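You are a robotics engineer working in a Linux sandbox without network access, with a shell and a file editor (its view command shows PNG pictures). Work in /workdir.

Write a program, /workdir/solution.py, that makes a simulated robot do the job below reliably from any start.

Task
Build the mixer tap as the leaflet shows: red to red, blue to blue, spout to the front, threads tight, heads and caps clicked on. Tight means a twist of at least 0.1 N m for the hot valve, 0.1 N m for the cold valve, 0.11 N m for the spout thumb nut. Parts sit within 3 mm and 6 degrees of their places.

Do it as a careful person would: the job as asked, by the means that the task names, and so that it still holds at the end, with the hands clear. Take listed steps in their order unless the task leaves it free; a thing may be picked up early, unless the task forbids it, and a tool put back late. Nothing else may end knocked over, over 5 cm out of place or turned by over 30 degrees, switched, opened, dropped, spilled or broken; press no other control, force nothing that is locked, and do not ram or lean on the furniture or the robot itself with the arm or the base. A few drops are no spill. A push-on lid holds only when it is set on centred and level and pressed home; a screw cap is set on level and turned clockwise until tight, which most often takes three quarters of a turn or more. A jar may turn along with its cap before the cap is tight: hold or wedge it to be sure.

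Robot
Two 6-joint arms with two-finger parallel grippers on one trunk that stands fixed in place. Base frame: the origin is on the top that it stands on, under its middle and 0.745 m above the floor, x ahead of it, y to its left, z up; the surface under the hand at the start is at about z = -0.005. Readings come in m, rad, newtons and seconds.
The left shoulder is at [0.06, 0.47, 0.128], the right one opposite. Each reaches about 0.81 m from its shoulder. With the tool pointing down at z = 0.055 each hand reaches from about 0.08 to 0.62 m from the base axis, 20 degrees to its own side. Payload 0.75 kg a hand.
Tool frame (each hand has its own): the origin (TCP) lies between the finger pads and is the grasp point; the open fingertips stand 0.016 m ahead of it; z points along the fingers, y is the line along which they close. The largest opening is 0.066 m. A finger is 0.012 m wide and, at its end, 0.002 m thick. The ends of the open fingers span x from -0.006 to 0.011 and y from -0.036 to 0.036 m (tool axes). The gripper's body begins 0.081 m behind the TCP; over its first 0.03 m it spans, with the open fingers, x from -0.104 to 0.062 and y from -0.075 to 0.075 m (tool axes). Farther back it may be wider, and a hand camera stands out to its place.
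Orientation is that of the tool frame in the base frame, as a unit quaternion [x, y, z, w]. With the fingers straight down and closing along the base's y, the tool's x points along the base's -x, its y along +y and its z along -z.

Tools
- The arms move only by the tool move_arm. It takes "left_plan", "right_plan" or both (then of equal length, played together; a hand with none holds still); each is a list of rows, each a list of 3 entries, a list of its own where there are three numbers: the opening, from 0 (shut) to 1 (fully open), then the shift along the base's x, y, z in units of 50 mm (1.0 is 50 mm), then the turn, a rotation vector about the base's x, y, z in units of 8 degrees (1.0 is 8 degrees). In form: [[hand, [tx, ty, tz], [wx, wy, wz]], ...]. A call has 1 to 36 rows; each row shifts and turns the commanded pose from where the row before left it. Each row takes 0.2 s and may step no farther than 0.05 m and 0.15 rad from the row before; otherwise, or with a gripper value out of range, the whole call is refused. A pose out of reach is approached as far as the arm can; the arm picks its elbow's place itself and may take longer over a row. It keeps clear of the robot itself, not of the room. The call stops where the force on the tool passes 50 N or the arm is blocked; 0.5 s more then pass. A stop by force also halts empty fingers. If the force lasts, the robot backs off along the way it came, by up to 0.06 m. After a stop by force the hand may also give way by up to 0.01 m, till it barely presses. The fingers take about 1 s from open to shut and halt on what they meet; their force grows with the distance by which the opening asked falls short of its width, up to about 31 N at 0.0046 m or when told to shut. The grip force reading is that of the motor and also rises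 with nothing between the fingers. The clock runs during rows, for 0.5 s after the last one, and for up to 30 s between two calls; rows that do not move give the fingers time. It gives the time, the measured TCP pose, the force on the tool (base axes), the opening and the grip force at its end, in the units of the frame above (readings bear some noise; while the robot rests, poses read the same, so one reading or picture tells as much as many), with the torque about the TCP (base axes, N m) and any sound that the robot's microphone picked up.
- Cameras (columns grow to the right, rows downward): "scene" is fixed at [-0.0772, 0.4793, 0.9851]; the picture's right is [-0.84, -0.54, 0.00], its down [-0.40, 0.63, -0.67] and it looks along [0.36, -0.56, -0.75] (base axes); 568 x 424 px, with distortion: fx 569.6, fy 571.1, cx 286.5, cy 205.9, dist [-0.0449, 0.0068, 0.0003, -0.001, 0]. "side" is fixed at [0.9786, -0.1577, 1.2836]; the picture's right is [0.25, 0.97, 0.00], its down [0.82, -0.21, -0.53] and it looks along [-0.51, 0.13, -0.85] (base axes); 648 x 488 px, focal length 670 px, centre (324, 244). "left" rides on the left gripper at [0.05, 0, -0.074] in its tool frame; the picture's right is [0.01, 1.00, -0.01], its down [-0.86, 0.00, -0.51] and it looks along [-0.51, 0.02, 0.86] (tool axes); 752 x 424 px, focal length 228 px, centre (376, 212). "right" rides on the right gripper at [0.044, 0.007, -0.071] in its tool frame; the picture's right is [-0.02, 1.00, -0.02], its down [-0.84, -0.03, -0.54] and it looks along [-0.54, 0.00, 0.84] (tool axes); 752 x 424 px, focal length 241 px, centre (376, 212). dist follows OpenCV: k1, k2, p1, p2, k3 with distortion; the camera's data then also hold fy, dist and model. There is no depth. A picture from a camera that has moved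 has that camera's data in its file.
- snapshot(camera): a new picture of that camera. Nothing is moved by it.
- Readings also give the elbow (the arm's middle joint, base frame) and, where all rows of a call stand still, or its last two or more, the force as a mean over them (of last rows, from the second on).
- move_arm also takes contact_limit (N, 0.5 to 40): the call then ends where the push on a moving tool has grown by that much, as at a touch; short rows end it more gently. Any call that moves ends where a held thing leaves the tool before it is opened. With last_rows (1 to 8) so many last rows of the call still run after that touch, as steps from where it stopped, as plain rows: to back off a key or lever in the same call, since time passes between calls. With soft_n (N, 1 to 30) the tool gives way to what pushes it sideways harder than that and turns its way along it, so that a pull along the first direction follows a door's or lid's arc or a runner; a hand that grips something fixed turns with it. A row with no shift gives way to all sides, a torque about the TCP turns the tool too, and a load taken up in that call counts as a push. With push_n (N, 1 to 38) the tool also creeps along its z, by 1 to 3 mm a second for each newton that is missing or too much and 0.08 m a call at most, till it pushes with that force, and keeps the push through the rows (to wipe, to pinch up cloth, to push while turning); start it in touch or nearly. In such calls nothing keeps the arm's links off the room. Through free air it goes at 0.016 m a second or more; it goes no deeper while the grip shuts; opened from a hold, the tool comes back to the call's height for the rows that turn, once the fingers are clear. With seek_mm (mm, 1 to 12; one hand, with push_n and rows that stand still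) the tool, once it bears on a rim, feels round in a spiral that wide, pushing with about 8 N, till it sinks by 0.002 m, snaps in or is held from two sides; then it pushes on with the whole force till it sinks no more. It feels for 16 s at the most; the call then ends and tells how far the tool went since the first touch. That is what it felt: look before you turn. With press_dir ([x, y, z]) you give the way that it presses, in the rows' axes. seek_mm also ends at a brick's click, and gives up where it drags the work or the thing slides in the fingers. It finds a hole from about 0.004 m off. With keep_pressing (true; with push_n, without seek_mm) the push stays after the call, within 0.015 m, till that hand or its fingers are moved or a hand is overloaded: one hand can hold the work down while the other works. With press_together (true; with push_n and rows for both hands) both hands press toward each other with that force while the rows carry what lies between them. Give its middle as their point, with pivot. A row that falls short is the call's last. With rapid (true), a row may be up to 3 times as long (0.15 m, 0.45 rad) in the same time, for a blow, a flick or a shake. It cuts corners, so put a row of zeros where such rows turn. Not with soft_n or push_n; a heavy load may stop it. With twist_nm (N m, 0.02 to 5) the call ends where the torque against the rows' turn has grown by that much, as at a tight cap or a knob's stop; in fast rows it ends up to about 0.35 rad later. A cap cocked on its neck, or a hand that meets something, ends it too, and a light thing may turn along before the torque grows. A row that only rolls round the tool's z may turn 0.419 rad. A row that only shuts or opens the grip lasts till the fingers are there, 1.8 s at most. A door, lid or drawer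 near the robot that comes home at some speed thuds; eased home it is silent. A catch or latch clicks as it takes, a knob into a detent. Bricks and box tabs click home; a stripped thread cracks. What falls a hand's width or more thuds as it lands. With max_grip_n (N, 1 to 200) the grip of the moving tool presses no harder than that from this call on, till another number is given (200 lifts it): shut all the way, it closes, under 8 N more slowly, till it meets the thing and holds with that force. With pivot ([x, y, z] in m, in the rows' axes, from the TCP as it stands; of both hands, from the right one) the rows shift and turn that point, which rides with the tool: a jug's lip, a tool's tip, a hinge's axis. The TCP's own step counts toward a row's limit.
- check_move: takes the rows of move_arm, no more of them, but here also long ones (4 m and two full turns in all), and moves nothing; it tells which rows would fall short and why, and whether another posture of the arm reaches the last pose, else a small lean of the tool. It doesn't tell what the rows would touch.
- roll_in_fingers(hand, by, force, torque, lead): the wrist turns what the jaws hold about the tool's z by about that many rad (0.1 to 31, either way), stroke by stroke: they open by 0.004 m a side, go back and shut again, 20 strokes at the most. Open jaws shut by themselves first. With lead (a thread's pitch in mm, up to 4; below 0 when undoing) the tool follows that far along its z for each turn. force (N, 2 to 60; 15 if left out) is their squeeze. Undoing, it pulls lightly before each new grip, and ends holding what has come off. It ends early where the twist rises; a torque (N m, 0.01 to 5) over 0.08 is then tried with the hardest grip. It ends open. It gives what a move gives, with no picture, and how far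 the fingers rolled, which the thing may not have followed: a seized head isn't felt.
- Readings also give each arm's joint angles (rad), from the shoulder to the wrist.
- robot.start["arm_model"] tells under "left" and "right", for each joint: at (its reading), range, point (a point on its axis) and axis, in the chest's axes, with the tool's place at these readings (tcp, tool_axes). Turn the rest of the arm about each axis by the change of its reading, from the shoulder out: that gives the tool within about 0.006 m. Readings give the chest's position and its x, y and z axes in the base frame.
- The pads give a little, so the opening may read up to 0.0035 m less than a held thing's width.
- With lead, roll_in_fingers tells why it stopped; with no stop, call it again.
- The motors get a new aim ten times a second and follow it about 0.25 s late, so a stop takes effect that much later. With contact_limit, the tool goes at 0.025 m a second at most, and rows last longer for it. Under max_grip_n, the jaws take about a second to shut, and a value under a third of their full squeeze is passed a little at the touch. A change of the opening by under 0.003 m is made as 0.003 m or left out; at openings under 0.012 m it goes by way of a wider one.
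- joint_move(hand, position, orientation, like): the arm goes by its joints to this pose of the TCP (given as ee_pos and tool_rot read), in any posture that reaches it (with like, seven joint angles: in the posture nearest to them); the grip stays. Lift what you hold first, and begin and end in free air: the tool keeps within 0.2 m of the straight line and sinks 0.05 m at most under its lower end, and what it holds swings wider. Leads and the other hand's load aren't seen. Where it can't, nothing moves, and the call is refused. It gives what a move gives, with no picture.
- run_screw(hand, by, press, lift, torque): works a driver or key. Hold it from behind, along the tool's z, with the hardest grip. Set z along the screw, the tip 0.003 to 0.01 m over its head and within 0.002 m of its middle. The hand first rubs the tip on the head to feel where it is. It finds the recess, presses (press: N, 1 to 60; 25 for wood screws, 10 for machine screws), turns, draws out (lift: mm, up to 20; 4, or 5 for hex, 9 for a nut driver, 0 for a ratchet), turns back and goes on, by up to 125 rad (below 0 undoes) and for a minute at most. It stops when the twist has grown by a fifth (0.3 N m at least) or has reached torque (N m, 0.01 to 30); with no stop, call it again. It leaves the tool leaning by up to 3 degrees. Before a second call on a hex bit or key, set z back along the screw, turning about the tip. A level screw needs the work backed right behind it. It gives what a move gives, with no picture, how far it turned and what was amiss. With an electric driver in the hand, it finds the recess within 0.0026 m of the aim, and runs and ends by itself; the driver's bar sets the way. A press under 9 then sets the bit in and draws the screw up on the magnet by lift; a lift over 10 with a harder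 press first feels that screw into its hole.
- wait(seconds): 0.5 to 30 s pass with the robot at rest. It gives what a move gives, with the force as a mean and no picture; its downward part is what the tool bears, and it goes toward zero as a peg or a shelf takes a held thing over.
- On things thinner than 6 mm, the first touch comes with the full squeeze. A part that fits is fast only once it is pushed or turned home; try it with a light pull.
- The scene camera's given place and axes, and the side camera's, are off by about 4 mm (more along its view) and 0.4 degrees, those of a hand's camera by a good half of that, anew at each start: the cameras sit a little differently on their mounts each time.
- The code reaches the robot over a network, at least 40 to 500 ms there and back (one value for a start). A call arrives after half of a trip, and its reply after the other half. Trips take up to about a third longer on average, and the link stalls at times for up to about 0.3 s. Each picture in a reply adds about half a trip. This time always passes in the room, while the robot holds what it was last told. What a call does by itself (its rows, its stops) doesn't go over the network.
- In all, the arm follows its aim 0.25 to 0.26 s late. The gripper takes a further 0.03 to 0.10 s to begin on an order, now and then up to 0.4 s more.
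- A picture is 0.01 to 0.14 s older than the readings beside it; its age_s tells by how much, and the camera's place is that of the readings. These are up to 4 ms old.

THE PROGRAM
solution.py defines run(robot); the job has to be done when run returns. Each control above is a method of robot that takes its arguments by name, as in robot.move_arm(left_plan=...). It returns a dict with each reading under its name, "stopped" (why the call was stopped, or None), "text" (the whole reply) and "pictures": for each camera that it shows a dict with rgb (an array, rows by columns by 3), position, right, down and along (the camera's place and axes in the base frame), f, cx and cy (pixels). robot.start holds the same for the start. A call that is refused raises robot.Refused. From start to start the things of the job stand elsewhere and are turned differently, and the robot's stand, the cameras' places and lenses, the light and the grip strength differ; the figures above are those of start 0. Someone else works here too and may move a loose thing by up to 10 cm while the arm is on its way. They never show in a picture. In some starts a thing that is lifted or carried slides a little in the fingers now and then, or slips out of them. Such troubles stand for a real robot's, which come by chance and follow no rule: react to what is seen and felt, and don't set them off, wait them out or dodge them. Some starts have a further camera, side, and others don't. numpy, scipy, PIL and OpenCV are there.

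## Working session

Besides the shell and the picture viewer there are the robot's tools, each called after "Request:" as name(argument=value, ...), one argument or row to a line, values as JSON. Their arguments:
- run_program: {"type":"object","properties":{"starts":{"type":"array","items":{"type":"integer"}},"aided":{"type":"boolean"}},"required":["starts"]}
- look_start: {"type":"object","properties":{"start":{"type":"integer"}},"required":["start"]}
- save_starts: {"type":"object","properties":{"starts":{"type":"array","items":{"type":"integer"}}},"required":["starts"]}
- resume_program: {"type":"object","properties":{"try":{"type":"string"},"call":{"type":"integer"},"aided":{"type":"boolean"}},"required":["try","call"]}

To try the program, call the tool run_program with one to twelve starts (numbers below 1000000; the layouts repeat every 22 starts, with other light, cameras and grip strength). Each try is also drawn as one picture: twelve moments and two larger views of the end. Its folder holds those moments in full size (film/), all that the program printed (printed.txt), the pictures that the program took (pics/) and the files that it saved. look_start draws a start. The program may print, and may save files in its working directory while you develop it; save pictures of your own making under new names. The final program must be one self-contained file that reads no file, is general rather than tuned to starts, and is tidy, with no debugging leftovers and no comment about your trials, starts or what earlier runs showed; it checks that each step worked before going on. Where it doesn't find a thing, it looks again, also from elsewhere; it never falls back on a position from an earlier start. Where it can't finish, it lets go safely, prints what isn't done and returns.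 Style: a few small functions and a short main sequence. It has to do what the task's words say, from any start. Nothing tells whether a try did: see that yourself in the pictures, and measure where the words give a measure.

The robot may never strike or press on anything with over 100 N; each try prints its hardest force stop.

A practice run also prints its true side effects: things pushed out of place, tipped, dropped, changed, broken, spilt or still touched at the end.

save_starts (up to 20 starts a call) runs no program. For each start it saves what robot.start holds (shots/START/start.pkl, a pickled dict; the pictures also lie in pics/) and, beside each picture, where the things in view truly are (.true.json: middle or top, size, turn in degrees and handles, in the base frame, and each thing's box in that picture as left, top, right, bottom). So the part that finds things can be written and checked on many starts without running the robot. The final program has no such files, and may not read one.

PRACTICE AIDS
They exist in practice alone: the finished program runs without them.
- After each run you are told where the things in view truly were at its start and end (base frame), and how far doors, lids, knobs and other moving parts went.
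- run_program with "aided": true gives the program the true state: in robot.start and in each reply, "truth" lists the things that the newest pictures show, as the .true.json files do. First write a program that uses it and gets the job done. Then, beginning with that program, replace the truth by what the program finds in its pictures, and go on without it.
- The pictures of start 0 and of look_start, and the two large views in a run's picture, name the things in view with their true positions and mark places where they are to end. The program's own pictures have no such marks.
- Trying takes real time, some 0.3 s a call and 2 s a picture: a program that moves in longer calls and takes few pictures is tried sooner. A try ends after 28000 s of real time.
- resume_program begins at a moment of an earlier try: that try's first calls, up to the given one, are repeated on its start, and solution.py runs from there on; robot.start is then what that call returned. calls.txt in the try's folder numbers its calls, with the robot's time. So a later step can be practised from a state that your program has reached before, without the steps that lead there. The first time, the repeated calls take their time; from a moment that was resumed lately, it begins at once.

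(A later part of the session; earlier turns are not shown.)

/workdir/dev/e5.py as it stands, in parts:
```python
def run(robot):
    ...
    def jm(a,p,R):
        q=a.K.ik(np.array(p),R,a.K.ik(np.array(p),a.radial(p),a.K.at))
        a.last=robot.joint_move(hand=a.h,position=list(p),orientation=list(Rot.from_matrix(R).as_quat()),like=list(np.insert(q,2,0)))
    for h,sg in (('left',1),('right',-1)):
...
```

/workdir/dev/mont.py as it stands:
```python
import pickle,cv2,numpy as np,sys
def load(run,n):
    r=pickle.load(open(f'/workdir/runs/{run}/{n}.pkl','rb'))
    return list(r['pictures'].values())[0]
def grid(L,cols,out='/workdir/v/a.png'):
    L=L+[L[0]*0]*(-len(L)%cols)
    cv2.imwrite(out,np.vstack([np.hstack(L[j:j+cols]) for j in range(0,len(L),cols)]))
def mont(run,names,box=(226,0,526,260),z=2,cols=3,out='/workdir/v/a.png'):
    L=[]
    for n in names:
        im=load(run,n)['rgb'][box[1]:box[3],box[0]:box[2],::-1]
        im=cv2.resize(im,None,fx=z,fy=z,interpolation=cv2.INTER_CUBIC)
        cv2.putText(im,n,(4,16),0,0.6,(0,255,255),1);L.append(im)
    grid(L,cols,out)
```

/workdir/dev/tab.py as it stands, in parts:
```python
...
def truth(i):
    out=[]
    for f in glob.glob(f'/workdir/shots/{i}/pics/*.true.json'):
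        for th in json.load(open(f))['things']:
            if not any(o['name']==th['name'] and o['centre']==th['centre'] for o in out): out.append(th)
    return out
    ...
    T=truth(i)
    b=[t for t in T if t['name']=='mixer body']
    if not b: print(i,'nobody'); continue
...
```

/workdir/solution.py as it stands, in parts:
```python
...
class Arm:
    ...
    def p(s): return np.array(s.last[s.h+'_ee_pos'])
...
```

```bash
cd /workdir && cat > src/10_geometry.py <<'EOF'
"""Builds the mixer tap in the leaflet's order.

Lengths are in mm. The work is planned in the board's frame (origin on its top, x away from the
robot) at the kit's nominal size; every hand picture ties the soft arms to that frame anew.
"""
from dataclasses import dataclass, field
from itertools import product

import cv2
import numpy as np
from numpy.linalg import inv, norm
from scipy.spatial.transform import Rotation

DEG = np.pi / 180
X, Y, Z = np.eye(3)
RANDOM = np.random.default_rng(0)


class Trouble(Exception):
    """A step did not work."""


# ---------------------------------------------------------------- poses

def pose(place=(0, 0, 0), turn=(0, 0, 0)):
    T = np.eye(4)
    T[:3, :3] = cv2.Rodrigues(np.array(turn, float))[0]
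    T[:3, 3] = place
    return T


def spin(axis, angle):
    return pose(turn=axis * angle)


def apply(T, points):
    shift = T[:3, 3] if T.ndim == 2 else T[:, None, :3, 3]
    return points @ np.swapaxes(T[..., :3, :3], -1, -2) + shift


def twist(T):
    return np.r_[T[:3, 3], Rotation.from_matrix(T[:3, :3]).as_rotvec()]


def poses_of(twists):
    T = np.tile(np.eye(4), (len(twists), 1, 1))
    T[:, :3, :3], T[:, :3, 3] = Rotation.from_rotvec(twists[:, 3:]).as_matrix(), twists[:, :3]
    return T


def slopes(function, x):
    """How the pose function(x) shifts and turns in its own frame with each entry of x."""
    back = inv(function(x))
    return np.array([twist(back @ function(x + step)) for step in np.eye(len(x)) * 1e-5]).T / 1e-5


def doubt(T, shifts, turns):
    """The covariance of the pose T in its own frame, from mm and degrees along the outer frame's axes."""
    axes = np.kron(np.eye(2), T[:3, :3])
    return axes.T @ np.diag(np.r_[shifts, np.radians(turns)] ** 2) @ axes


def lean(T):
    return np.arccos(np.clip(T[2, 2], -1, 1))


def heading(T):
    return np.arctan2(T[1, 0] - T[0, 1], T[0, 0] + T[1, 1])


def wrap(angle, period=2 * np.pi):
    return (angle + period / 2) % period - period / 2


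def kalman(x, P, H, surprise, information):
    gain = P @ H.T @ information @ inv(np.eye(len(H)) + H @ P @ H.T @ information)
    P = P - gain @ H @ P
    return x + gain @ surprise, (P + P.T) / 2


EOF
cat > src/20_shapes.py <<'EOF'
# ---------------------------------------------------------------- shapes

# How the log of red, green and blue differs between the inside and the outside of an edge.
ANY, WARM, COOL = (0, 0, 0), (1, 0, -1), (-1, 0, 1)
RED, BLUE, GOLD, DARK = (0.8, -0.8, 0), (-0.6, 0, 0.6), (0, 1.2, -1.2), (-0.2, -0.2, -0.2)
RING = np.array([(np.cos(angle), np.sin(angle), 0) for angle in np.arange(0, 360, 4) * DEG])


@dataclass
class Shape:
    solids: list = field(default_factory=list)  # cylinders: radius, foot, top, cue of the outline or None
    rims: list = field(default_factory=list)    # circles: radius, height, cue[, inside lies below (1) or above (-1)]
    boxes: list = field(default_factory=list)   # lowest corner, highest corner, cue of the top's edge or None
    lines: list = field(default_factory=list)   # start, end, way to the outside, cue


def port_shape(colour):
    return Shape([(25, 34, 40.5, None), (19, 40, 94.3, None), (19.15, 78.6, 90, colour), (13.7, 94, 97.2, None)],
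                 [(24.8, 40.6, ANY), (19.15, 78.6, colour, -1), (19.15, 90, colour, 1), (13.7, 97.1, GOLD)])


def valve_shape(colour):
    return Shape([(7.5, 0, 2, None), (9.2, 1.5, 14, GOLD), (9.5, 2.3, 8.2, colour), (16.2, 14, 17, GOLD),
                  (13.5, 17, 30.5, GOLD), (11.5, 30.5, 33, colour), (3.7, 33, 59, GOLD)],
                 [(8, 0, GOLD, -1), (9.5, 2.3, colour, -1), (9.5, 8.2, colour, 1), (16.2, 14, ANY),
                  (11.5, 33, colour, 1), (3, 59.5, GOLD, 1)])


def head_shape(colour):
    return Shape([(23, 0, 20, colour), (21, 20, 26, None), (18, 26, 32, None)], [(18, 32, ANY), (8.2, 32, colour)])


def cap_shape(colour):
    return Shape([(7, 0, 4, None), (11, 4, 14, colour)], [(10, 15, colour), (11, 4, colour)])


def finger_shape(opening):
    """The outline of both fingers, in the frame of their tips."""
    lines = [((15.1, 18.2, -37.1), (8, 2.95, -2), (1, 0.3, 0.3)), ((6, 0.25, 0.1), (-0.5, 0.25, 0), (0, -1, 0.3)),
             ((-3.4, 0.55, -3), (-15.9, 4, -37.1), (-0.3, -1, 0))]
    return Shape(lines=[((a + Y * opening / 2) * side, (b + Y * opening / 2) * side, np.multiply(out, side), DARK)
                        for a, b, out in lines for side in ((1, 1, 1), (1, -1, 1))])


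BOARD = Shape(boxes=[((-135, -300, -12), (135, 300, 0), WARM), ((-35, -125, 0), (35, 125, 34), ANY),
                     ((-10, -90, 56), (10, 90, 80), None)])
BLOCK = Shape(rims=[(10.3, 18.2, DARK)], boxes=[((-17, -17, 0), (17, 17, 18.2), ANY)])
POST = Shape([(19.5, 48, 89.6, None), (8.4, 89.6, 134, GOLD), (3, 134, 146, None)], [(19.4, 89.6, ANY), (8.4, 134, ANY)])
SEAL = Shape([(18.8, 0, 4, None)], [(18.8, 4, DARK), (18.8, 0, DARK)])
BEARING = Shape([(19.1, 0, 5, None)], [(19.1, 5, ANY), (9.9, 5, ANY), (19.1, 0, ANY)])
SHROUD = Shape([(21.5, 0, 22, None)], [(21.5, 22, ANY), (4.7, 22, ANY)])
NUT = Shape([(16.5, 0, 14, None), (14.5, 14, 18, None)], [(14, 18, ANY)])
SPOUT = Shape([(18.2, 0, 39, None)], [(18.2, 39, ANY), (9.3, 39, ANY)], [((-155, -9, 10), (-19, 9, 65), None)])
ROOM = Shape(boxes=[((-2000, -2000, -200), (2000, 2000, -12), None)]
             + [((165 + 0.68 * z, -225, -12), (370, 225, z), None) for z in range(0, 270, 20)])
MAST = Shape([(50, 0, 55, None), (38, 55, 115, None), (18, 115, 400, None)])
PEDESTAL = Shape([(65, 0, 85, None), (50, 85, 170, None)], boxes=[((-200, -102, -20), (102, 102, 5), None)])
FIXED = [(BOARD, pose()), (POST, pose()), (port_shape(RED), pose(Y * 90)), (port_shape(BLUE), pose(Y * -90)),
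         (BLOCK, pose((-90, 180, 0))), (BLOCK, pose((-90, -180, 0)))]


def contour(shape, eye):
    """Rows of point, step along the edge, way to the outside and cue, in the shape's frame."""
    lines, rows = list(shape.lines), []
    for radius, height, cue, *side in shape.rims:
        rows.append((RING * radius + Z * height, RING[:, [1, 0, 2]] * (-1, 1, 0) * radius * 4 * DEG,
                     Z * side[0] if side else RING, cue))
    for (radius, foot, top, cue), side in product(shape.solids, (-1, 1)):
        if cue and norm(eye[:2]) > radius:
            way = spin(Z, np.arctan2(eye[1], eye[0]) + side * np.arccos(radius / norm(eye[:2])))[:3, 0]
            lines.append((way * radius + Z * foot, way * radius + Z * top, way, cue))
    for (x, y, _), (far_x, far_y, top), cue in shape.boxes:
        if cue:
            corners = np.array([(x, y, top), (far_x, y, top), (far_x, far_y, top), (x, far_y, top)])
            lines += zip(corners, np.roll(corners, 1, 0), (-X, -Y, X, Y), [cue] * 4)
    for start, end, outside, cue in lines:
        count = int(norm(np.subtract(end, start)) / 1.5) + 1
        step = np.subtract(end, start) / count
        rows.append((start + (np.arange(count)[:, None] + 0.5) * step, step, outside, cue))
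    return np.vstack([np.hstack(np.broadcast_arrays(*row)) for row in rows])


def hidden(points, eye, bodies):
    """Which points lie behind one of the bodies (pairs of shape and pose)."""
    behind = np.zeros(len(points), bool)
    for shape, T in bodies:
        start = apply(inv(T), points)
        ray = apply(inv(T), eye) - start + 1e-9
        nearest = -(start[:, :2] * ray[:, :2]).sum(1) / (ray[:, :2] ** 2).sum(1)
        for radius, foot, top, _ in shape.solids:
            first, last = np.sort(np.clip((np.array([[foot + 0.2], [top - 0.2]]) - start[:, 2]) / ray[:, 2], 0, 1), 0)
            passing = start[:, :2] + np.clip(nearest, first, last)[:, None] * ray[:, :2]
            behind |= (last > first) & (norm(passing, axis=1) < radius - 0.3)
        for low, high, _ in shape.boxes:
            first, last = np.sort([(np.add(low, 0.3) - start) / ray, (np.add(high, -0.3) - start) / ray], 0)
            behind |= last.min(1).clip(0, 1) > first.max(1).clip(0, 1)
    return behind


def distance(points, bodies):
    """How far each point lies from the nearest of the bodies; below zero inside one."""
    nearest = np.full(points.shape[:-1], np.inf)
    for shape, T in bodies:
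        local = apply(inv(T), points)
        out, up = np.hypot(local[..., 0], local[..., 1]), local[..., 2]
        gaps = [np.stack([out - radius, np.maximum(foot - up, up - top)]) for radius, foot, top, _ in shape.solids]
        gaps += [np.moveaxis(np.maximum(low - local, local - high), -1, 0) for low, high, _ in shape.boxes]
        for gap in gaps:
            nearest = np.minimum(nearest, np.sqrt((gap.clip(0) ** 2).sum(0)) + np.minimum(gap.max(0), 0))
    return nearest


def skin(shape):
    """Points that span the shape."""
    rings = [RING[::6] * radius + Z * height for radius, foot, top, _ in shape.solids for height in (foot, top)]
    return np.vstack(rings + [list(product(*zip(low, high))) for low, high, _ in shape.boxes])


def floor(points):
    """The height of the board or the table under each point."""
    return np.where((np.abs(points[..., :2]) < (135, 300)).all(-1), 0, -12)


def resting(shape, T):
    points = apply(T, skin(shape))
    return pose(Z * (floor(points) - points[:, 2]).max()) @ T


EOF
cat > src/30_view.py <<'EOF'
# ---------------------------------------------------------------- pictures

def camera_pose(picture):
    axes = np.array([picture[name] for name in ("right", "down", "along")]).T
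    return pose(np.array(picture["position"]) * 1000, Rotation.from_matrix(axes).as_rotvec())


class View:
    """A picture with its camera's pose T."""

    def __init__(self, picture, T):
        self.T = T
        self.focal = np.array([picture["f"], picture.get("fy", picture["f"])])
        self.centre = np.array([picture["cx"], picture["cy"]]) - 0.5
        self.bend = picture.get("dist", (0, 0))
        self.rgb = cv2.GaussianBlur(picture["rgb"].astype(np.float32), (0, 0), 0.8)
        self.log = np.log(self.rgb + 24)
        self.clear = np.pad(np.ones(np.array(self.rgb.shape[:2]) - 6, np.uint8), 3)
        self.gradients = {}

    def pixels(self, local):
        flat = local[..., :2] / np.maximum(local[..., 2:], 1)
        if self.bend[0]:
            r2 = np.minimum((flat ** 2).sum(-1, keepdims=True), 1)
            flat = flat * (1 + self.bend[0] * r2 + self.bend[1] * r2 ** 2)
        return np.clip(flat * self.focal + self.centre, -9e3, 9e3)

    def at(self, image, uv):
        u, v = np.moveaxis(np.rint(uv).astype(int), -1, 0)
        return image[v.clip(0, image.shape[0] - 1), u.clip(0, image.shape[1] - 1)]

    def sample(self, image, points):
        return self.at(image, self.pixels(apply(inv(self.T), points)))

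    def cover(self, local):
        """Marks what lies behind the hull of these points (camera frame) as hidden."""
        cv2.fillConvexPoly(self.clear, cv2.convexHull(self.pixels(local).round().astype(np.int32)), 0)

    def project(self, edges, T):
        """Pixels, outward normals and lengths of the edges of a thing at pose (or poses) T."""
        T = inv(self.T) @ T
        uv, ahead, outside = (self.pixels(apply(T, edges[:, :3] + step)) for step in (0, edges[:, 3:6], edges[:, 6:9]))
        length = norm(ahead - uv, axis=-1) + 1e-9
        normal = (ahead - uv)[..., ::-1] * (1, -1) / length[..., None]
        return uv, normal * np.sign((normal * (outside - uv)).sum(-1, keepdims=True)), length

    def edges(self, bodies, others, frame, spacing=3):
        """The bodies' edges that show, about `spacing` pixels apart, in the given frame."""
        rows, eye = [], self.T[:3, 3]
        for shape, T in bodies:
            local, M = contour(shape, apply(inv(T), eye)), inv(frame) @ T
            rows.append(np.c_[apply(M, local[:, :3]), local[:, 3:6] @ M[:3, :3].T, local[:, 6:9] @ M[:3, :3].T, local[:, 9:]])
        rows = np.vstack(rows)
        uv, _, length = self.project(rows, frame)
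        rows = rows[(self.at(self.clear, uv) > 0) & (np.diff(np.cumsum(length) // spacing, prepend=0) > 0)]
        return rows[~hidden(apply(frame, rows[:, :3]), eye, [*bodies, *others])]

    def scores(self, edges, poses, blur):
        """For each of some like poses, how well the picture bears out the edges: 0 for not at all, at most 1."""
        if blur not in self.gradients:
            soft = cv2.GaussianBlur(self.log, (0, 0), blur) * np.hypot(blur, 1) / 10
            self.gradients[blur] = np.dstack([cv2.Sobel(soft, -1, k, 1 - k) * self.clear[..., None] for k in (1, 0)])
        result, cue = [], edges[:, 9:].astype(np.float32)
        nu, nv = self.project(edges, poses[len(poses) // 2])[1].astype(np.float32).T[..., None]
        for batch in np.array_split(inv(self.T) @ poses, len(poses) * len(edges) // 100000 + 1):
            du, dv = np.split(self.at(self.gradients[blur], self.pixels(apply(batch, edges[:, :3]))), 2, -1)
            across, along = du * nu + dv * nv, du * nv - dv * nu
            power, stray, tint = (np.einsum("...i,...i", a, b) for a, b in ((across, across), (along, along), (across, cue)))
            score = np.maximum(power - 3 * stray, 0) / (power + 0.001) * np.where(cue.any(1), np.tanh(-tint / 0.02), 1)
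            result.append(score.sum(-1) / max(len(edges), 12))
        return np.concatenate(result)

    def search(self, edges, T, spread):
        """The pose round T that the picture bears out best."""
        def scatter(count, share):
            return poses_of(RANDOM.multivariate_normal(np.zeros(6), spread, count, "ignore") * share)

        edges, best, share = edges[::len(edges) // 120 + 1], T[None], 1.3
        span = np.median(norm(self.project(edges, T @ scatter(30, 1))[0] - self.project(edges, T)[0], axis=-1))
        while span * share > 1:
            count = int(np.clip(15 * (span * share) ** 2, 400, 8000))
            poses = np.insert(best[RANDOM.integers(len(best), size=count)] @ scatter(count, share), count // 2, best[0], 0)
            best = poses[np.argsort(-self.scores(edges, poses, int(np.clip(span * share / 3, 1, 3))))[:12]]
            share /= 2.2
        return best[0]

    def match(self, edges, T, reach):
        """The nearest strong edge across each modelled one: pixel, normal and weight."""
        uv, normal, _ = self.project(edges, T)
        offsets = np.arange(-reach - 1.5, reach + 1.6, 0.5)
        spots = (uv[:, None] + offsets[:, None] * normal[:, None]).astype(np.float32)
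        rgb = cv2.remap(self.rgb, spots, None, cv2.INTER_CUBIC, borderMode=cv2.BORDER_REPLICATE).clip(0) + 24
        step = norm(rgb[:, 3:-1] - rgb[:, 1:-3], axis=2)
        before, here, after = step[:, :-2], step[:, 1:-1], step[:, 2:]
        change, cue = np.log(rgb[:, :-6] / rgb[:, 6:]), edges[:, None, 9:]
        agree = np.where(cue.any(2), np.tanh((change * cue).sum(2) / 0.06).clip(0), 1)
        strength = np.tanh((norm(change, axis=2) - 0.05) / 0.25).clip(0) * agree * ((here > before) & (here >= after))
        best = np.arange(len(uv)), (strength * here ** 0.25 * np.exp(-(offsets[3:-3] / reach) ** 2)).argmax(1)
        shift = offsets[3:-3] + 0.25 * ((after - before) / np.maximum(2 * here - before - after, 1e-6)).clip(-1, 1)
        return uv + shift[best][:, None] * normal, normal, strength[best]

    def fit(self, edges, T, expected, spread):
        """Pulls the pose T onto the picture: pose, what the picture tells of it, and the share of edges found."""
        points, stiffness = edges[:, :3], inv(spread)
        moves = np.array([np.broadcast_to(a, points.shape) for a in np.eye(3)] + [np.cross(a, points) for a in np.eye(3)])
        for reach in (5, 4, 3, 2, 2):
            found, normal, strength = self.match(edges, T, reach)
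            uv = self.pixels(apply(inv(self.T) @ T, points))
            J = ((self.pixels(apply(inv(self.T) @ T, points + 1e-4 * moves)) - uv) * normal).sum(2).T / 1e-4
            gap, strayed, change = ((found - uv) * normal).sum(1), twist(inv(expected) @ T), np.zeros(6)
            for _ in range(4):
                close = 1 / (1 + ((gap - J @ change) * 3 / reach) ** 2)
                weighted = J.T * strength * close * 0.5
                change = np.linalg.solve(weighted @ J + stiffness, weighted @ gap - stiffness @ strayed)
            T = T @ pose(change[:3], change[3:])
        return T, weighted @ J, np.mean(np.minimum(3 * strength, 1) * close)

    def track(self, bodies, others, T, spread):
        """Where the frame T, which carries the bodies, truly is: as `fit` gives it."""
        edges = self.edges(bodies, others, T)
        if len(edges) >= 15:
            found = self.search(edges, T, spread)
            edges = self.edges([(shape, found @ inv(T) @ place) for shape, place in bodies], others, found)
            if len(edges) >= 15:
                return self.fit(edges, found, T, spread)
        return T, np.zeros((6, 6)), 0.0


EOF
cat > src/40_arm.py <<'EOF'
# ---------------------------------------------------------------- arms

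TIPS = 16.4                 # the tool's frame here lies at the fingertips, this far ahead of the TCP
UPPER, CRANK, FORE, HAND = np.hypot(60, 300), np.arctan2(60, 300), 300, 200 + TIPS
LOWEST = np.array([-3.0, -1.75, 0.42, -2.9, -1.75, -2.85])
HIGHEST = np.array([3.0, 1.17, 3.0, 2.9, 2.12, 2.85])
DOWN = spin(Y, np.pi)
WIDE = 66
BLADE = np.array([(-3.3, -0.8, 1), (8.7, -0.8, 1), (8.7, 3, 1), (-23, 4.5, -55), (20, 4.5, -55), (20, 27, -55)])
KNUCKLE = np.array([(23, 8, -55), (23, 70, -52), (-25, 5, -70), (19, 70, -76), (-25, 70, -76)])
BODY = np.array([*product(range(-45, 41, 17), (-75, -60, -45, 45, 60, 75), (-97, -115, -135)),
                 *product(np.linspace(-104, 62, 11), (-30, 0, 30), (-97, -135)),
                 *product((40, 62), (-20, 0, 20), (-85,)), *product((-25, 25), (-25, 25), range(-160, -260, -25))])


def forearm(side, q):
    return pose((60, 470 * side, 128), Z * q[0]) @ spin(Y, q[1]) @ pose((60, 0, 300), Y * q[2]) @ pose(Z * FORE)


def fingertips(side, q):
    return forearm(side, q) @ spin(Z, q[3]) @ spin(Y, q[4]) @ pose(Z * HAND, Z * q[5])


def joints(side, T, like):
    """The joint angles for the fingertips' pose T in the base frame, with the wrist's posture nearest to `like`."""
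    x, y, z = apply(T, -Z * HAND) - (60, 470 * side, 128)
    bend = np.arccos(np.clip((x * x + y * y + z * z - UPPER ** 2 - FORE ** 2) / (2 * UPPER * FORE), -1, 1))
    shoulder = np.arctan2(np.hypot(x, y), z) - np.arctan2(FORE * np.sin(bend), UPPER + FORE * np.cos(bend))
    q = [np.arctan2(y, x), shoulder - CRANK, bend + CRANK]
    R = inv(forearm(side, q)) @ T
    roll = like[3] + wrap(np.arctan2(R[1, 2], R[0, 2]) - like[3], np.pi)
    R = spin(Z, -roll) @ R
    return np.array([*q, roll, np.arctan2(R[0, 2], R[2, 2]), like[5] + wrap(np.arctan2(R[1, 0], R[1, 1]) - like[5])])


def gripper(opening):
    """Points on the outside of the fingers and the gripper's body."""
    finger = np.array([(x, opening / 2 + y, -z) for z in (0, 6, 13, 22, 33, 45, 58, 72)
                       for x in np.linspace(-2.3 - 0.3 * z, 7.7 + 0.2 * z, 3) for y in (1 + 0.2 * z, 2.4 + 0.45 * z)])
    return np.vstack([finger, finger * (1, -1, 1), BODY])


def on_board(state, T):
    """A pose in the base frame, given in the board's; the state begins with the board's place, heading and size."""
    T = inv(pose(state[:3], Z * state[3])) @ T
    T[:3, 3] /= state[4]
    return T


class Arm:
    """One arm. Its joints read off by errors that the bench learns, and trail their aim by sag and friction."""
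    OFFSET = np.array([0.02, 0.012, 0.015, 0.04, 0.04, 0.05])
    DRIFT = np.array([0.0015, 0.003, 0.004, 0.003, 0.003, 0.003])
    MOUNT = np.array([1.5, 1.5, 3, 0.004, 0.004, 0.004])
    FRICTION = np.array([0.004, 0.008, 0.008, 0.0025, 0.0025, 0.005])

    def __init__(self, bench, name, side):
        self.bench, self.name, self.side = bench, name, side
        self.offset, self.drift, self.shift = np.arange(18).reshape(3, 6) + (5 if side > 0 else 23)
        self.signs = np.array([-side, 1, 1, -side, 1, -side])
        self.lag = np.r_[0, 0.012, 0.01, 0, 0, 0, self.FRICTION]
        self.lag_spread = np.diag(np.r_[self.FRICTION, self.FRICTION / 2] ** 2)
        self.read(bench.robot.start)
        self.aim, self.seen, self.jaws, self.load, self.mount = self.q, self.q, WIDE, None, None

    def read(self, reply):
        """Takes the joints from a reply; the TCP's place is read more finely than they are."""
        q = np.delete(reply[self.name + "_joint angles"], 2) * self.signs
        miss = apply(inv(fingertips(self.side, q)), np.array(reply[self.name + "_ee_pos"]) * 1000) + Z * TIPS
        self.q = q + np.linalg.pinv(slopes(lambda v: fingertips(self.side, v) @ pose(-Z * TIPS), q)[:3]) @ miss
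        self.opening, self.reply = reply[self.name + "_opening"] * 1000, reply

    def call(self, control, **arguments):
        self.read(getattr(self.bench.robot, control)(**arguments))

    def frame(self, state, q):
        return fingertips(self.side, q + state[self.offset] + state[self.drift])

    def tool(self, q=None):
        return on_board(self.bench.state, self.frame(self.bench.state, self.q if q is None else q))

    def lens(self, state):
        return self.mount @ pose(*state[self.shift].reshape(2, 3))

    def solve(self, T, like=np.zeros(6)):
        state = self.bench.state
        T = pose(state[:3], Z * state[3]) @ pose(T[:3, 3] * (state[4] - 1)) @ T
        return joints(self.side, T, like) - state[self.offset] - state[self.drift]

    def reach(self, T, like):
        """Like `solve`, but the tool leans outward where the arm is too short for it."""
        q = self.solve(T, like)
        for angle in np.arange(1, 60) * DEG:
            if q[2] > LOWEST[2]:
                break
            across = spin(Z, q[0] - self.bench.state[3])[:3, 1]
            q = self.solve(pose(T[:3, 3], -across * angle) @ pose(-T[:3, 3]) @ T, like)
        return np.clip(q, LOWEST - 0.1, HIGHEST + 0.05)

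    def play(self, aims, **options):
        rows, last = [], fingertips(self.side, self.aim) @ pose(-Z * TIPS)
        for aim in aims:
            T = fingertips(self.side, aim) @ pose(-Z * TIPS)
            shift, turn = (T - last)[:3, 3] / 50, twist(T @ inv(last))[3:] / (8 * DEG)
            count = int(max(norm(shift), norm(turn))) + 1
            rows += [[float(self.jaws / WIDE), (shift / count).tolist(), (turn / count).tolist()]] * count
            last = T
        for first in range(0, len(rows), 36):
            self.call("move_arm", **{self.name + "_plan": rows[first:first + 36]}, **options)
        self.aim = aims[-1]

    def steer(self, aims):
        """Plays the aims and ends with a small roll, without which slight turns of the tool are ignored."""
        self.play([*aims[:-1], aims[-1] - np.eye(6)[5] * 0.04, *[aims[-1]] * 3])

    def follow(self, path, learn=True):
        """Leads the joints along a path, making up for their sag and friction."""
        aims, way, before = [], np.zeros(6), self.q
        for last, q in zip([before, *path], path):
            way = np.r_[np.where(np.abs(q - last) > 3e-4, np.sign(q - last), way)[:5], 1]
            aims.append(np.where(way, q - self.lag[:6] + way * self.lag[6:], self.aim))
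        self.steer(aims)
        if learn and np.abs(self.q - path[-1]).max() < 0.04:
            stuck = np.abs(self.q - before) < 5e-4
            self.lag_spread += np.diag(np.r_[self.FRICTION ** 2 * min(0.03 + norm(self.q - before), 1), np.full(6, 1e-8)])
            self.lag, self.lag_spread = kalman(self.lag, self.lag_spread, np.c_[np.eye(6), -np.diag(way)],
                                               self.q - path[-1] - way * stuck * self.FRICTION / 3, np.diag(way ** 2) / 0.002 ** 2)

    def swing(self, q):
        """Goes by the joints through free air, which also makes the aim known again."""
        self.aim = q - self.lag[:6]
        T = fingertips(self.side, self.aim) @ pose(-Z * TIPS)
        self.call("joint_move", hand=self.name, position=(T[:3, 3] / 1000).tolist(),
                  orientation=Rotation.from_matrix(T[:3, :3]).as_quat().tolist(), like=np.insert(self.aim * self.signs, 2, 0).tolist())

    def glide(self, T, step=20, learn=True):
        """Moves the tool straight to T and slows down at the end."""
        start, path = self.tool(), [self.q]
        change = twist(inv(start) @ T)
        count = int(max(norm(change[:3]) / step, norm(change[3:]) / 0.1)) + 1
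        for share in (*np.arange(1, count) / count, 1 - 0.3 / count, 1):
            path.append(self.reach(start @ pose(*change.reshape(2, 3) * share), path[-1]))
        self.follow(path[1:], learn)

    def settle(self, T, within=0.5):
        """Corrects until the tool reads at T. Small misses are left to the shoulder and the wrist, which stick least."""
        for _ in range(10):
            miss = twist(inv(self.tool()) @ T)
            if norm((T - self.tool())[:3, 3] * (1, 1, 0.6)) < within and norm(miss[3:]) < 1.5 * DEG:
                return
            if norm((T - self.tool())[:2, 3]) > 3 or norm(miss[3:5]) > DEG:
                self.follow([self.reach(T, self.q)])
                continue
            J = slopes(self.tool, self.q)[:3]
            effort = np.array([40, 10, 40, 10, 10, 1])
            change = np.linalg.solve(J.T @ J + np.diag(effort ** 2), J.T @ miss[:3])
            self.follow([self.q + change + np.eye(6)[5] * miss[5]])

    def grip(self, opening, **options):
        self.jaws = opening
        self.play([self.aim] * 2, **options)

    def look(self):
        """Takes a picture with the hand's camera and learns from it where the hand truly is."""
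        picture = self.bench.robot.snapshot(camera=self.name)["pictures"][self.name]
        view = View(picture, None)
        if self.mount is None:
            self.mount = inv(fingertips(self.side, self.q)) @ camera_pose(picture)
            self.bench.learn(View(picture, None), self.lens, [(finger_shape(WIDE + 0.2), pose())], [])
        miss = twist(inv(fingertips(self.side, self.q) @ self.mount) @ camera_pose(picture)) * (1, 1, 1, 500, 500, 500)
        J = slopes(lambda q: fingertips(self.side, q) @ self.mount, self.q).T * (1, 1, 1, 500, 500, 500)
        self.q = self.q + np.linalg.solve(J @ J.T + 2500 * np.eye(6), J @ miss)
        for hull, side in product((BLADE, KNUCKLE), (1, -1)):
            view.cover(apply(inv(self.lens(self.bench.state)), (hull + Y * self.opening / 2) * (1, side, 1)))
        self.bench.fade(self.drift, self.DRIFT, 0.95 * np.exp(-norm(self.q - self.seen)))
        self.seen = self.q
        view.located = self.bench.learn(view, lambda state: on_board(state, self.frame(state, self.q) @ self.lens(state)),
                                        FIXED, self.bench.loose())
        return view


EOF
cat > src/50_bench.py <<'EOF'
# ---------------------------------------------------------------- the bench

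def find_board(picture):
    """The board's place, heading and size, from the wood's colour in a fixed camera's picture; and how well it fits."""
    view = View(picture, camera_pose(picture))
    ground = np.moveaxis(np.mgrid[-100:720:4, -600:600:4, 7:8], 0, -1)[:, :, 0]
    warmth = view.sample(view.log @ WARM, ground)
    warmth = (warmth - np.median(warmth)).clip(0, 0.4).astype(np.float32) * view.sample(view.clear, ground)
    patch = np.moveaxis(np.mgrid[-220:221:4, -360:361:4, :1], 0, -1)[:, :, 0]
    found = []
    for turn, size in product(np.arange(-20, 21) * DEG, np.arange(0.9, 1.11, 0.02)):
        outline = floor(apply(spin(Z, -turn), patch) / (size + 0.015)).astype(np.float32)
        _, score, _, (column, row) = cv2.minMaxLoc(cv2.matchTemplate(warmth, outline, cv2.TM_CCOEFF_NORMED))
        found.append((score, [*ground[row, column] - patch[0, 0], turn, size]))
    return max(found)


class Bench:
    """What is known of the board's pose, the arms' errors and the parts."""

    def __init__(self, robot, parts):
        self.robot, self.parts = robot, parts
        self.arms = [Arm(self, "left", 1), Arm(self, "right", -1)]
        self.state = np.r_[0, 0, 0, 0, 1, np.zeros(36)]
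        self.spread = np.diag(np.r_[8, 8, 5, 1.2 * DEG, 0.02, np.tile(np.r_[Arm.OFFSET, Arm.DRIFT, Arm.MOUNT], 2)] ** 2)

    def loose(self, but=None):
        return [(part.shape, part.pose) for part in self.parts if part.pose is not None and part is not but]

    def fade(self, entries, size, kept):
        """Lets some entries of the state wander, as they do with an arm's posture."""
        self.state[entries] *= kept
        self.spread[entries] *= kept
        self.spread[:, entries] *= kept
        self.spread[entries, entries] += (1 - kept ** 2) * size ** 2

    def learn(self, view, camera, bodies, others):
        """Corrects the state so that the bodies, seen from camera(state), lie where the view shows them."""
        view.T = camera(self.state)
        H = -slopes(camera, self.state)
        spread = H @ self.spread @ H.T
        found, information, quality = view.track(bodies, others, view.T, spread)
        if quality > 0.45:
            P, expected = self.spread, self.state
            for _ in range(2):
                surprise = twist(inv(view.T) @ found @ inv(view.T) @ camera(self.state)) + H @ (self.state - expected)
                self.state = expected + P @ H.T @ np.linalg.solve(spread, surprise)
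            self.spread = kalman(self.state, P, H, surprise, information)[1]
            view.T = camera(self.state)
        return quality > 0.45


EOF
cat > dev/d2.py <<'EOF'
import sys,pickle,glob,json,time
for f in sorted(glob.glob('/workdir/src/[1-9]*.py')): exec(compile(open(f).read(),f,'exec'))
from mont import grid
np.set_printoptions(precision=2,suppress=True,linewidth=200)
def draw(v,sets,z=2,box=None,text=''):
    im=cv2.resize(v.rgb[:,:,::-1].clip(0,255).astype(np.uint8),None,fx=z,fy=z,interpolation=cv2.INTER_CUBIC)
    for (e,T),col in zip(sets,[(0,255,0),(255,0,255),(255,255,0),(0,255,255)]*9):
        for u,w in (v.project(e,T)[0]+.5)*z-.5: cv2.circle(im,(int(u*8),int(w*8)),6,col,-1,cv2.LINE_AA,3)
    if box: im=np.pad(im,((600,600),(600,600),(0,0)))[600+box[1]*z:600+box[3]*z,600+box[0]*z:600+box[2]*z].copy()
    cv2.putText(im,text,(4,14),0,0.5,(0,255,255),1)
    return im
def true_board(truth):
    b=[t for t in truth if t['name']=='mixer body'][0];s=b['size'][0]/.2338
    return np.array([b['centre'][0]*1e3,b['centre'][1]*1e3,b['centre'][2]*1e3-75.2*s,(b['yaw']+90)*DEG,s])
EOF
cd dev && cat > t3.py <<'EOF'
from d2 import *
from tab import truth
for i in list(range(26))+[35,44,57]:
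    S=pickle.load(open(f'../shots/{i}/start.pkl','rb'));t=time.time();sc,b=find_board(S['pictures']['scene'])
    try: print(i,'%.2f'%sc,(b-true_board(truth(i)))*[1,1,1,1/DEG,100],'%.1fs'%(time.time()-t))
    except IndexError: print(i,sc,np.array(b))
EOF
python t3.py
```

```text
0 0.83 [-7.   11.   -0.13  0.   -2.22] 1.2s
1 0.8384993076324463 [212.   -44.     7.     0.03   1.  ]
2 0.88 [-5.    9.   -5.16  1.    0.49] 1.2s
3 0.85 [-1.   -8.   -1.95  0.   -3.81] 1.2s
4 0.87 [-4.   -9.    4.33  0.   -1.52] 1.2s
5 0.90 [-2.    3.   -3.99  0.   -1.09] 1.2s
6 0.86 [ 0.   -9.   -5.13  0.   -0.22] 1.1s
7 0.86 [-2.   -3.   -3.13 -1.   -0.22] 1.2s
8 0.87 [12.   -8.   -0.45  0.   -1.8 ] 1.1s
9 0.86 [ 2.   -9.   -1.6  -1.   -0.95] 1.2s
10 0.87 [-1.   -1.    1.87 -1.   -2.22] 1.1s
11 0.8628941178321838 [272.   -60.     7.     0.03   1.02]
12 0.79 [-2.    2.   -4.13  0.   -0.22] 1.3s
13 0.89 [-3.    0.   -0.56  0.   -1.67] 1.2s
14 0.85 [ 2.    5.    3.87  0.   -0.22] 1.2s
15 0.87 [ -1.   -14.     0.73  -1.    -1.38] 1.2s
16 0.83 [-10.     3.     3.59   0.    -0.51] 1.2s
17 0.88 [-5.   -4.    0.59  0.   -0.51] 1.2s
18 0.84 [ -5.   -11.    -2.52   0.    -0.36] 1.2s
19 0.86 [ 5.    0.   -1.13  0.   -0.22] 1.2s
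20 0.87 [-10.    23.     1.48   0.    -2.36] 1.2s
21 0.87 [  0.   -10.     0.87   1.    -0.22] 1.2s
22 0.83 [ 1.   -9.   -0.13  0.   -0.22] 1.3s
23 0.8785459399223328 [196.   -24.     7.     0.02   1.  ]
24 0.88 [-9.    1.   -5.16  1.    0.49] 1.4s
25 0.87 [-1.    0.   -1.95 -1.    0.19] 1.3s
35 0.90 [-7.    4.   -0.56  0.   -1.67] 1.4s
44 0.87 [-7.    3.   -0.13  0.   -0.22] 1.3s
57 0.90 [-7.   -4.   -0.56  0.   -1.67] 1.2s
```

```bash
cd /workdir && sed -i 's/(size + 0.015)/(size + 0.005)/; s/np.r_\[8, 8, 5, 1.2 \* DEG, 0.02,/np.r_[10, 12, 5, DEG, 0.015,/' src/50_bench.py && cd dev && cat > t4.py <<'EOF'
from d2 import *
class Fake: 
    def snapshot(s,camera): return s.r
tr=View.track
def track(v,b,o,T,S):
    r=tr(v,b,o,T,S);v.info=(twist(inv(T)@r[0]),r[2]);LOG.append(v.info);return r
View.track=track;LOG=[]
for st in (0,3,7,21):
    run=f'../runs/010_start{st}/';R=Fake();R.start=pickle.load(open(run+'start.pkl','rb'));b0=true_board(R.start['truth'])
    B=Bench(R,[]);B.state[:5]=find_board(R.start['pictures']['scene'])[1]
    for a in B.arms:
        E=[]
        for k in range(0,40,2):
            try: R.r=pickle.load(open(run+f'{a.name}{k}.pkl','rb'))
            except: break
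            a.read(R.r['state']);t=time.time();v=a.look();d,q=v.info
            if k==0: print('finger',LOG[-2][0][:3],LOG[-2][1])
            if k<4 or q<.6: print(st,a.name,k,'%.2f'%q,d[:3],d[3:]/DEG,'%.1fs'%(time.time()-t),(B.state[:5]-b0)*[1,1,1,1/DEG,100])
            else: E.append(d)
        print('   rms',np.sqrt(np.mean(np.square(E),0))*[1,1,1,1e3,1e3,1e3],'%.2fs'%(time.time()-t),(B.state[:5]-b0)*[1,1,1,1/DEG,100],B.state[a.offset]*1e3,B.state[a.shift][:3])
EOF
python t4.py
```

```text
finger [ 1.52 -1.78  0.56] 0.9224886971054491
0 left 0 0.74 [-0.49 10.35 -0.67] [-0.44 -1.18  0.41] 0.4s [-2.14  3.18  2.01 -0.2  -1.88]
0 left 2 0.67 [-0.01 -0.19  2.34] [-0.05 -0.   -0.02] 0.1s [-4.07  1.94  1.61  0.14 -0.69]
   rms [0.32 0.5  0.5  1.93 3.7  1.77] 0.05s [-3.66  0.25  1.11  0.14 -0.41] [ -6.21   0.11  -4.72  13.53  12.58 -22.21] [-1.42  1.84 -0.63]
finger [-0.13 -1.55 -2.74] 0.9586126538760134
0 right 0 0.76 [-7.62  3.49 -0.92] [ 2.68 -0.32  1.51] 0.3s [ 2.46  3.14  1.23  0.79 -0.42]
0 right 2 0.70 [-0.01 -0.17 -0.3 ] [-0.09  0.04  0.04] 0.1s [ 2.66  3.18  1.14  0.82 -0.38]
0 right 18 0.58 [ 0.51 -0.7  -0.29] [-0.12  0.2   0.23] 0.1s [ 3.48  3.13  0.05  0.9  -0.32]
   rms [0.23 0.41 0.47 1.62 1.43 1.1 ] 0.06s [ 2.66  2.58 -0.26  0.82 -0.23] [ 19.15  -0.89   6.42 -13.12 -50.35 -17.38] [0.03 1.44 2.75]
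finger [-1.2  -1.53  0.66] 0.9220399350774876
3 left 0 0.72 [ 1.02  1.05 -7.13] [-1.66  0.92  3.96] 0.3s [-4.7  -3.27 -0.56 -0.24 -1.34]
3 left 2 0.63 [-1.82 -0.5   0.33] [-0.12 -0.14 -0.04] 0.1s [-4.27 -2.84 -1.1  -0.55 -0.35]
   rms [0.59 0.76 0.5  1.17 2.87 1.7 ] 0.06s [-5.55 -1.94  1.27 -0.49 -0.54] [ 17.51  -0.96   5.08 -54.52  22.61 -39.98] [ 1.09  1.49 -0.82]
finger [ 0.6  -0.14  2.35] 0.9371272517880652
3 right 0 0.76 [-9.16  7.14  0.71] [ 1.75  2.69 -1.73] 0.3s [ 0.5   0.84  1.15  0.13 -0.49]
3 right 2 0.77 [0.78 0.13 0.05] [-0.03  0.06  0.01] 0.1s [-0.21  0.43  0.97  0.06 -0.42]
   rms [0.5  0.65 0.34 1.84 1.99 2.86] 0.06s [ 0.69  0.28 -0.31  0.16 -0.19] [ 15.85   1.57   5.27 -26.34 -24.    57.46] [-0.67 -0.15 -2.49]
finger [ 0.99 -2.22  4.55] 0.9303094130103977
7 left 0 0.73 [-0.52  2.7  -2.5 ] [-0.68  0.24  2.54] 0.5s [-3.84 -1.7  -1.92 -1.14  0.04]
7 left 2 0.66 [0.84 0.69 0.64] [-0.07 -0.11 -0.04] 0.1s [-4.77 -2.86 -2.13 -0.75  0.17]
   rms [0.34 0.58 0.34 1.44 1.87 1.4 ] 0.05s [-5.33 -2.41  0.97 -0.68 -0.37] [  0.59   2.54  -2.   -30.1    6.07 -43.05] [-0.94  2.26 -4.75]
finger [-0.01 -1.3   0.24] 0.8923122944135872
7 right 0 0.75 [-10.08   3.5    2.21] [1.89 2.24 0.23] 0.3s [ 1.19  0.17  0.93  0.08 -0.35]
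7 right 2 0.69 [-0.32 -0.53 -0.34] [-0.02  0.02  0.01] 0.1s [ 1.99  0.45  0.96  0.17 -0.35]
7 right 18 0.59 [-0.06  0.03  0.13] [-0.04  0.12  0.15] 0.1s [ 3.29  0.57  0.46  0.34 -0.29]
   rms [0.18 0.14 0.4  0.8  0.68 0.71] 0.06s [ 2.87  0.07  0.16  0.3  -0.15] [ 20.39   2.54  -5.37 -38.03 -26.98  20.06] [-0.02  1.22 -0.26]
finger [ 0.94 -1.35 -1.08] 0.9062747342625841
21 left 0 0.73 [ 8.29 -4.85 -0.78] [-2.21 -3.28  1.79] 0.4s [-2.07  2.44 -0.59  0.73 -0.22]
21 left 2 0.64 [ 0.28  0.23 -0.24] [-0.11 -0.1  -0.12] 0.1s [-2.13  2.61 -0.56  0.78 -0.21]
   rms [0.88 1.41 0.84 2.89 4.71 2.46] 0.05s [-1.89  1.15  0.41  0.7  -0.36] [ -3.39  12.36 -10.73  27.88  43.67 -52.5 ] [-0.75  1.24  0.72]
finger [ 1.03 -2.37  4.32] 0.9249396989319606
21 right 0 0.74 [-1.67  0.14 -2.05] [ 1.21 -1.57  6.1 ] 0.3s [-0.38  2.14  0.46  0.87 -0.35]
21 right 2 0.70 [-0.66  0.24  0.07] [-0.03  0.08  0.03] 0.1s [-0.21  2.31  0.56  0.89 -0.4 ]
   rms [0.2  0.35 0.36 0.96 1.66 1.03] 0.06s [-0.17  2.28  0.7   0.91 -0.33] [ 26.85   0.95   0.09 -40.83 -26.41 -83.41] [-0.79  2.28 -4.39]
```

```bash
cd /workdir && python - <<'EOF'
s=open('src/40_arm.py').read()
s=s.replace('''    def grip(self, opening, **options):''','''    def clearance(self, tools, opening, bodies, load=None):
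        points = gripper(opening) / self.bench.state[4]
        if load:
            points = np.vstack([points, apply(load.in_hand, skin(load.shape))])
        return distance(apply(np.array(tools), points), bodies).min()

    def travel(self, q):
        """Goes to these joint angles over whatever stands in the way, and no higher than it must."""
        ends, bodies = [(self.tool(), self.q), (self.tool(q), q)], self.bench.obstacles(self.load)
        for height in range(int(min(T[2, 3] for T, _ in ends)), 280, 20):
            up, over = (self.reach(pose(Z * max(height - T[2, 3], 0)) @ T, like) for T, like in ends)
            way = np.linspace(up, over, int(np.abs(over - up).max() / 0.04) + 2)
            if self.clearance([self.tool(v) for v in way], self.opening, bodies, self.load) > 20:
                break
        if height > ends[0][0][2, 3]:
            self.glide(self.tool(up))
        self.swing(over)
        self.glide(ends[1][0])

    def grip(self, opening, **options):''')
s=s.replace('''        self.aim = q - self.lag[:6]
        T = fingertips(self.side, self.aim) @ pose(-Z * TIPS)
        self.call("joint_move", hand=self.name, position=(T[:3, 3] / 1000).tolist(),
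                  orientation=Rotation.from_matrix(T[:3, :3]).as_quat().tolist(), like=np.insert(self.aim * self.signs, 2, 0).tolist())
''','''        for aim in np.linspace(self.q, q, int(np.abs(q - self.q).max() / 1.3) + 2)[1:] - self.lag[:6]:
            T = fingertips(self.side, aim) @ pose(-Z * TIPS)
            try:
                self.call("joint_move", hand=self.name, position=(T[:3, 3] / 1000).tolist(),
                          orientation=Rotation.from_matrix(T[:3, :3]).as_quat().tolist(),
                          like=np.insert(aim * self.signs, 2, 0).tolist())
            except self.bench.robot.Refused:
                self.play(np.linspace(self.aim, aim, 16))
            self.aim = aim
''')
s=s.replace('DOWN = spin(Y, np.pi)\n','PARKED = np.array([0, -0.33, 1.6, 0, 1.87, 0])\nDOWN = spin(Y, np.pi)\n')
open('src/40_arm.py','w').write(s)
s=open('src/50_bench.py').read()
s=s.replace('''    def fade(self''','''    def obstacles(self, but=None):
        robot = [(MAST, pose()), (PEDESTAL, pose((60, 470, 0))), (PEDESTAL, pose((60, -470, 0)))]
        return [*FIXED, (ROOM, pose()), *[(shape, on_board(self.state, T)) for shape, T in robot], *self.loose(but)]

    def make_way(self, but=None):
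        for arm in self.arms:
            if arm is not but and np.abs(arm.q - PARKED).max() > 0.15:
                arm.travel(PARKED)

    def survey(self, arm):
        """Pictures of one arm's half of the bench."""
        self.make_way(arm)
        for x, y, turn in ((-20, 120, -75), (-130, 200, -10), (60, 200, -10), (-20, 300, -90)):
            arm.travel(arm.reach(pose((x, y * arm.side, 200), Z * turn * DEG * arm.side) @ DOWN, PARKED))
            view = arm.look()
            if view.located:
                yield view

    def fade(self''')
open('src/50_bench.py','w').write(s)
EOF
cat > dev/debug.py <<'EOF'


# ================= practice only
import pickle, time, traceback
np.set_printoptions(precision=1, suppress=True, linewidth=220)
_LOG = open('log.txt', 'w'); _T0 = time.time(); _N = dict(pic=0, call=0, t=0); _TRUTH = {}; _MOVES = []
def log(*a): print('%4d %5.0fs' % (_N['call'], _N['t']), *a, file=_LOG, flush=True)
def P6(T): t = twist(T); return '[%.1f %.1f %.1f | %.1f %.1f %.1f]' % (*t[:3], *t[3:] / DEG)
def PA(T): return 'none' if T is None else '[%.1f %.1f %.1f lean %.1f to %.0f]' % (*T[:3, 3], lean(T) / DEG, np.arctan2(T[1, 2], T[0, 2]) / DEG)
class Spy:
    def __init__(s, r): s._r = r; s.start = r.start; s.Refused = r.Refused
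    def __getattr__(s, n):
        def f(**k):
            _N['call'] += 1
            try: r = getattr(s._r, n)(**k)
            except s.Refused as e: log('REFUSED', n, e); raise
            odd = [l for l in r['text'].split('\n') if not l.startswith(('time_s', 'left_', 'right_', 'chest', 'left joints allow', 'right joints allow'))]
            _N['t'] = r.get('time_s', _N['t'])
            if (odd or r['stopped']) and n != 'snapshot': log('   !', n, r['stopped'], odd)
            if n == 'snapshot': _TRUTH['t'] = r.get('truth'); _TRUTH['pic'] = r['pictures'][k['camera']]
            return r
        return f
def wrapm(cls, name):
    def deco(f):
        g = globals() if cls is None else None
        old = g[name] if g else getattr(cls, name)
        new = lambda *a, **k: f(old, *a, **k)
        if g: g[name] = new
        else: setattr(cls, name, new)
    return deco
@wrapm(View, 'track')
def _(old, v, b, o, T, S):
    r = old(v, b, o, T, S); v.info = (inv(T) @ r[0], r[2]); return r
@wrapm(Arm, 'look')
def _(old, a):
    v = old(a); _N['pic'] += 1; v.n = _N['pic']; v.truth = _TRUTH['t']
    pic = dict(_TRUTH['pic']); pic['rgb'] = cv2.imencode('.jpg', pic['rgb'][:, :, ::-1], [cv2.IMWRITE_JPEG_QUALITY, 98, cv2.IMWRITE_JPEG_SAMPLING_FACTOR, cv2.IMWRITE_JPEG_SAMPLING_FACTOR_444])[1]
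    pickle.dump(dict(pic=pic, T=v.T, clear=np.packbits(v.clear), located=v.located, truth=v.truth, state=a.bench.state.copy(), tool=a.tool(), arm=a.name, q=a.q,
                     opening=a.opening, poses=[p.pose for p in a.bench.parts]), open('v%03d.pkl' % v.n, 'wb'))
    log('  look', v.n, a.name, 'q %.2f' % v.info[1], P6(v.info[0]), 'tool', a.tool()[:3, 3])
    return v
@wrapm(Arm, 'follow')
def _(old, a, path, learn=True):
    q0, a0 = a.q, a.aim; old(a, path, learn); _MOVES.append((a.side, learn, len(path), q0, a0, path[-1], a.aim, a.q, a.lag.copy()))
@wrapm(Arm, 'settle')
def _(old, a, T, *r, **k):
    n = _N['call']; m = (T - a.tool())[:3, 3]; old(a, T, *r, **k)
    log('  settle', _N['call'] - n, m, '->', (T - a.tool())[:3, 3], twist(inv(a.tool()) @ T)[3:] / DEG)
_run = run
def run(robot):
    pickle.dump({k: v for k, v in robot.start.items() if k != 'pictures'}, open('start.pkl', 'wb'))
    try: _run(Spy(robot))
    except Exception: log(traceback.format_exc()); raise
    finally: pickle.dump(_MOVES, open('moves.pkl', 'wb')); log('END real %.0f s, cpu %.0f s' % (time.time() - _T0, time.process_time()))
EOF
cat > dev/x1.py <<'EOF'
def run(robot):
    bench = Bench(robot, [])
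    bench.state[:5] = find_board(robot.start['pictures']['scene'])[1]
    for arm in bench.arms:
        list(bench.survey(arm))
        T=pose((0,90*arm.side,125),Z*-55*DEG*arm.side)@DOWN
        arm.travel(arm.reach(T,PARKED));arm.look();arm.settle(T);arm.look()
        for k in range(4):
            arm.settle(pose(RANDOM.normal(size=3)*1.5)@T)
        arm.settle(T)
        for z in (-5,-10,-15):
            arm.glide(pose(Z*z)@T);log('down',P6(pose(-T[:3,3])@arm.tool()@inv(pose(-T[:3,3])@T)))
        arm.look();log(arm.lag*1e3)
EOF
cat > mk.sh <<'EOF'
#!/bin/sh
# mk.sh [experiment] : builds solution.py with the practice hooks
cd /workdir; cat src/[1-9]*.py $1 dev/debug.py > solution.py; python -m py_compile solution.py
EOF
chmod +x mk.sh; ./mk.sh dev/x1.py; df -h /workdir | tail -1
```

```text
/dev/vda        252G  2.2G   79G   3% /
```

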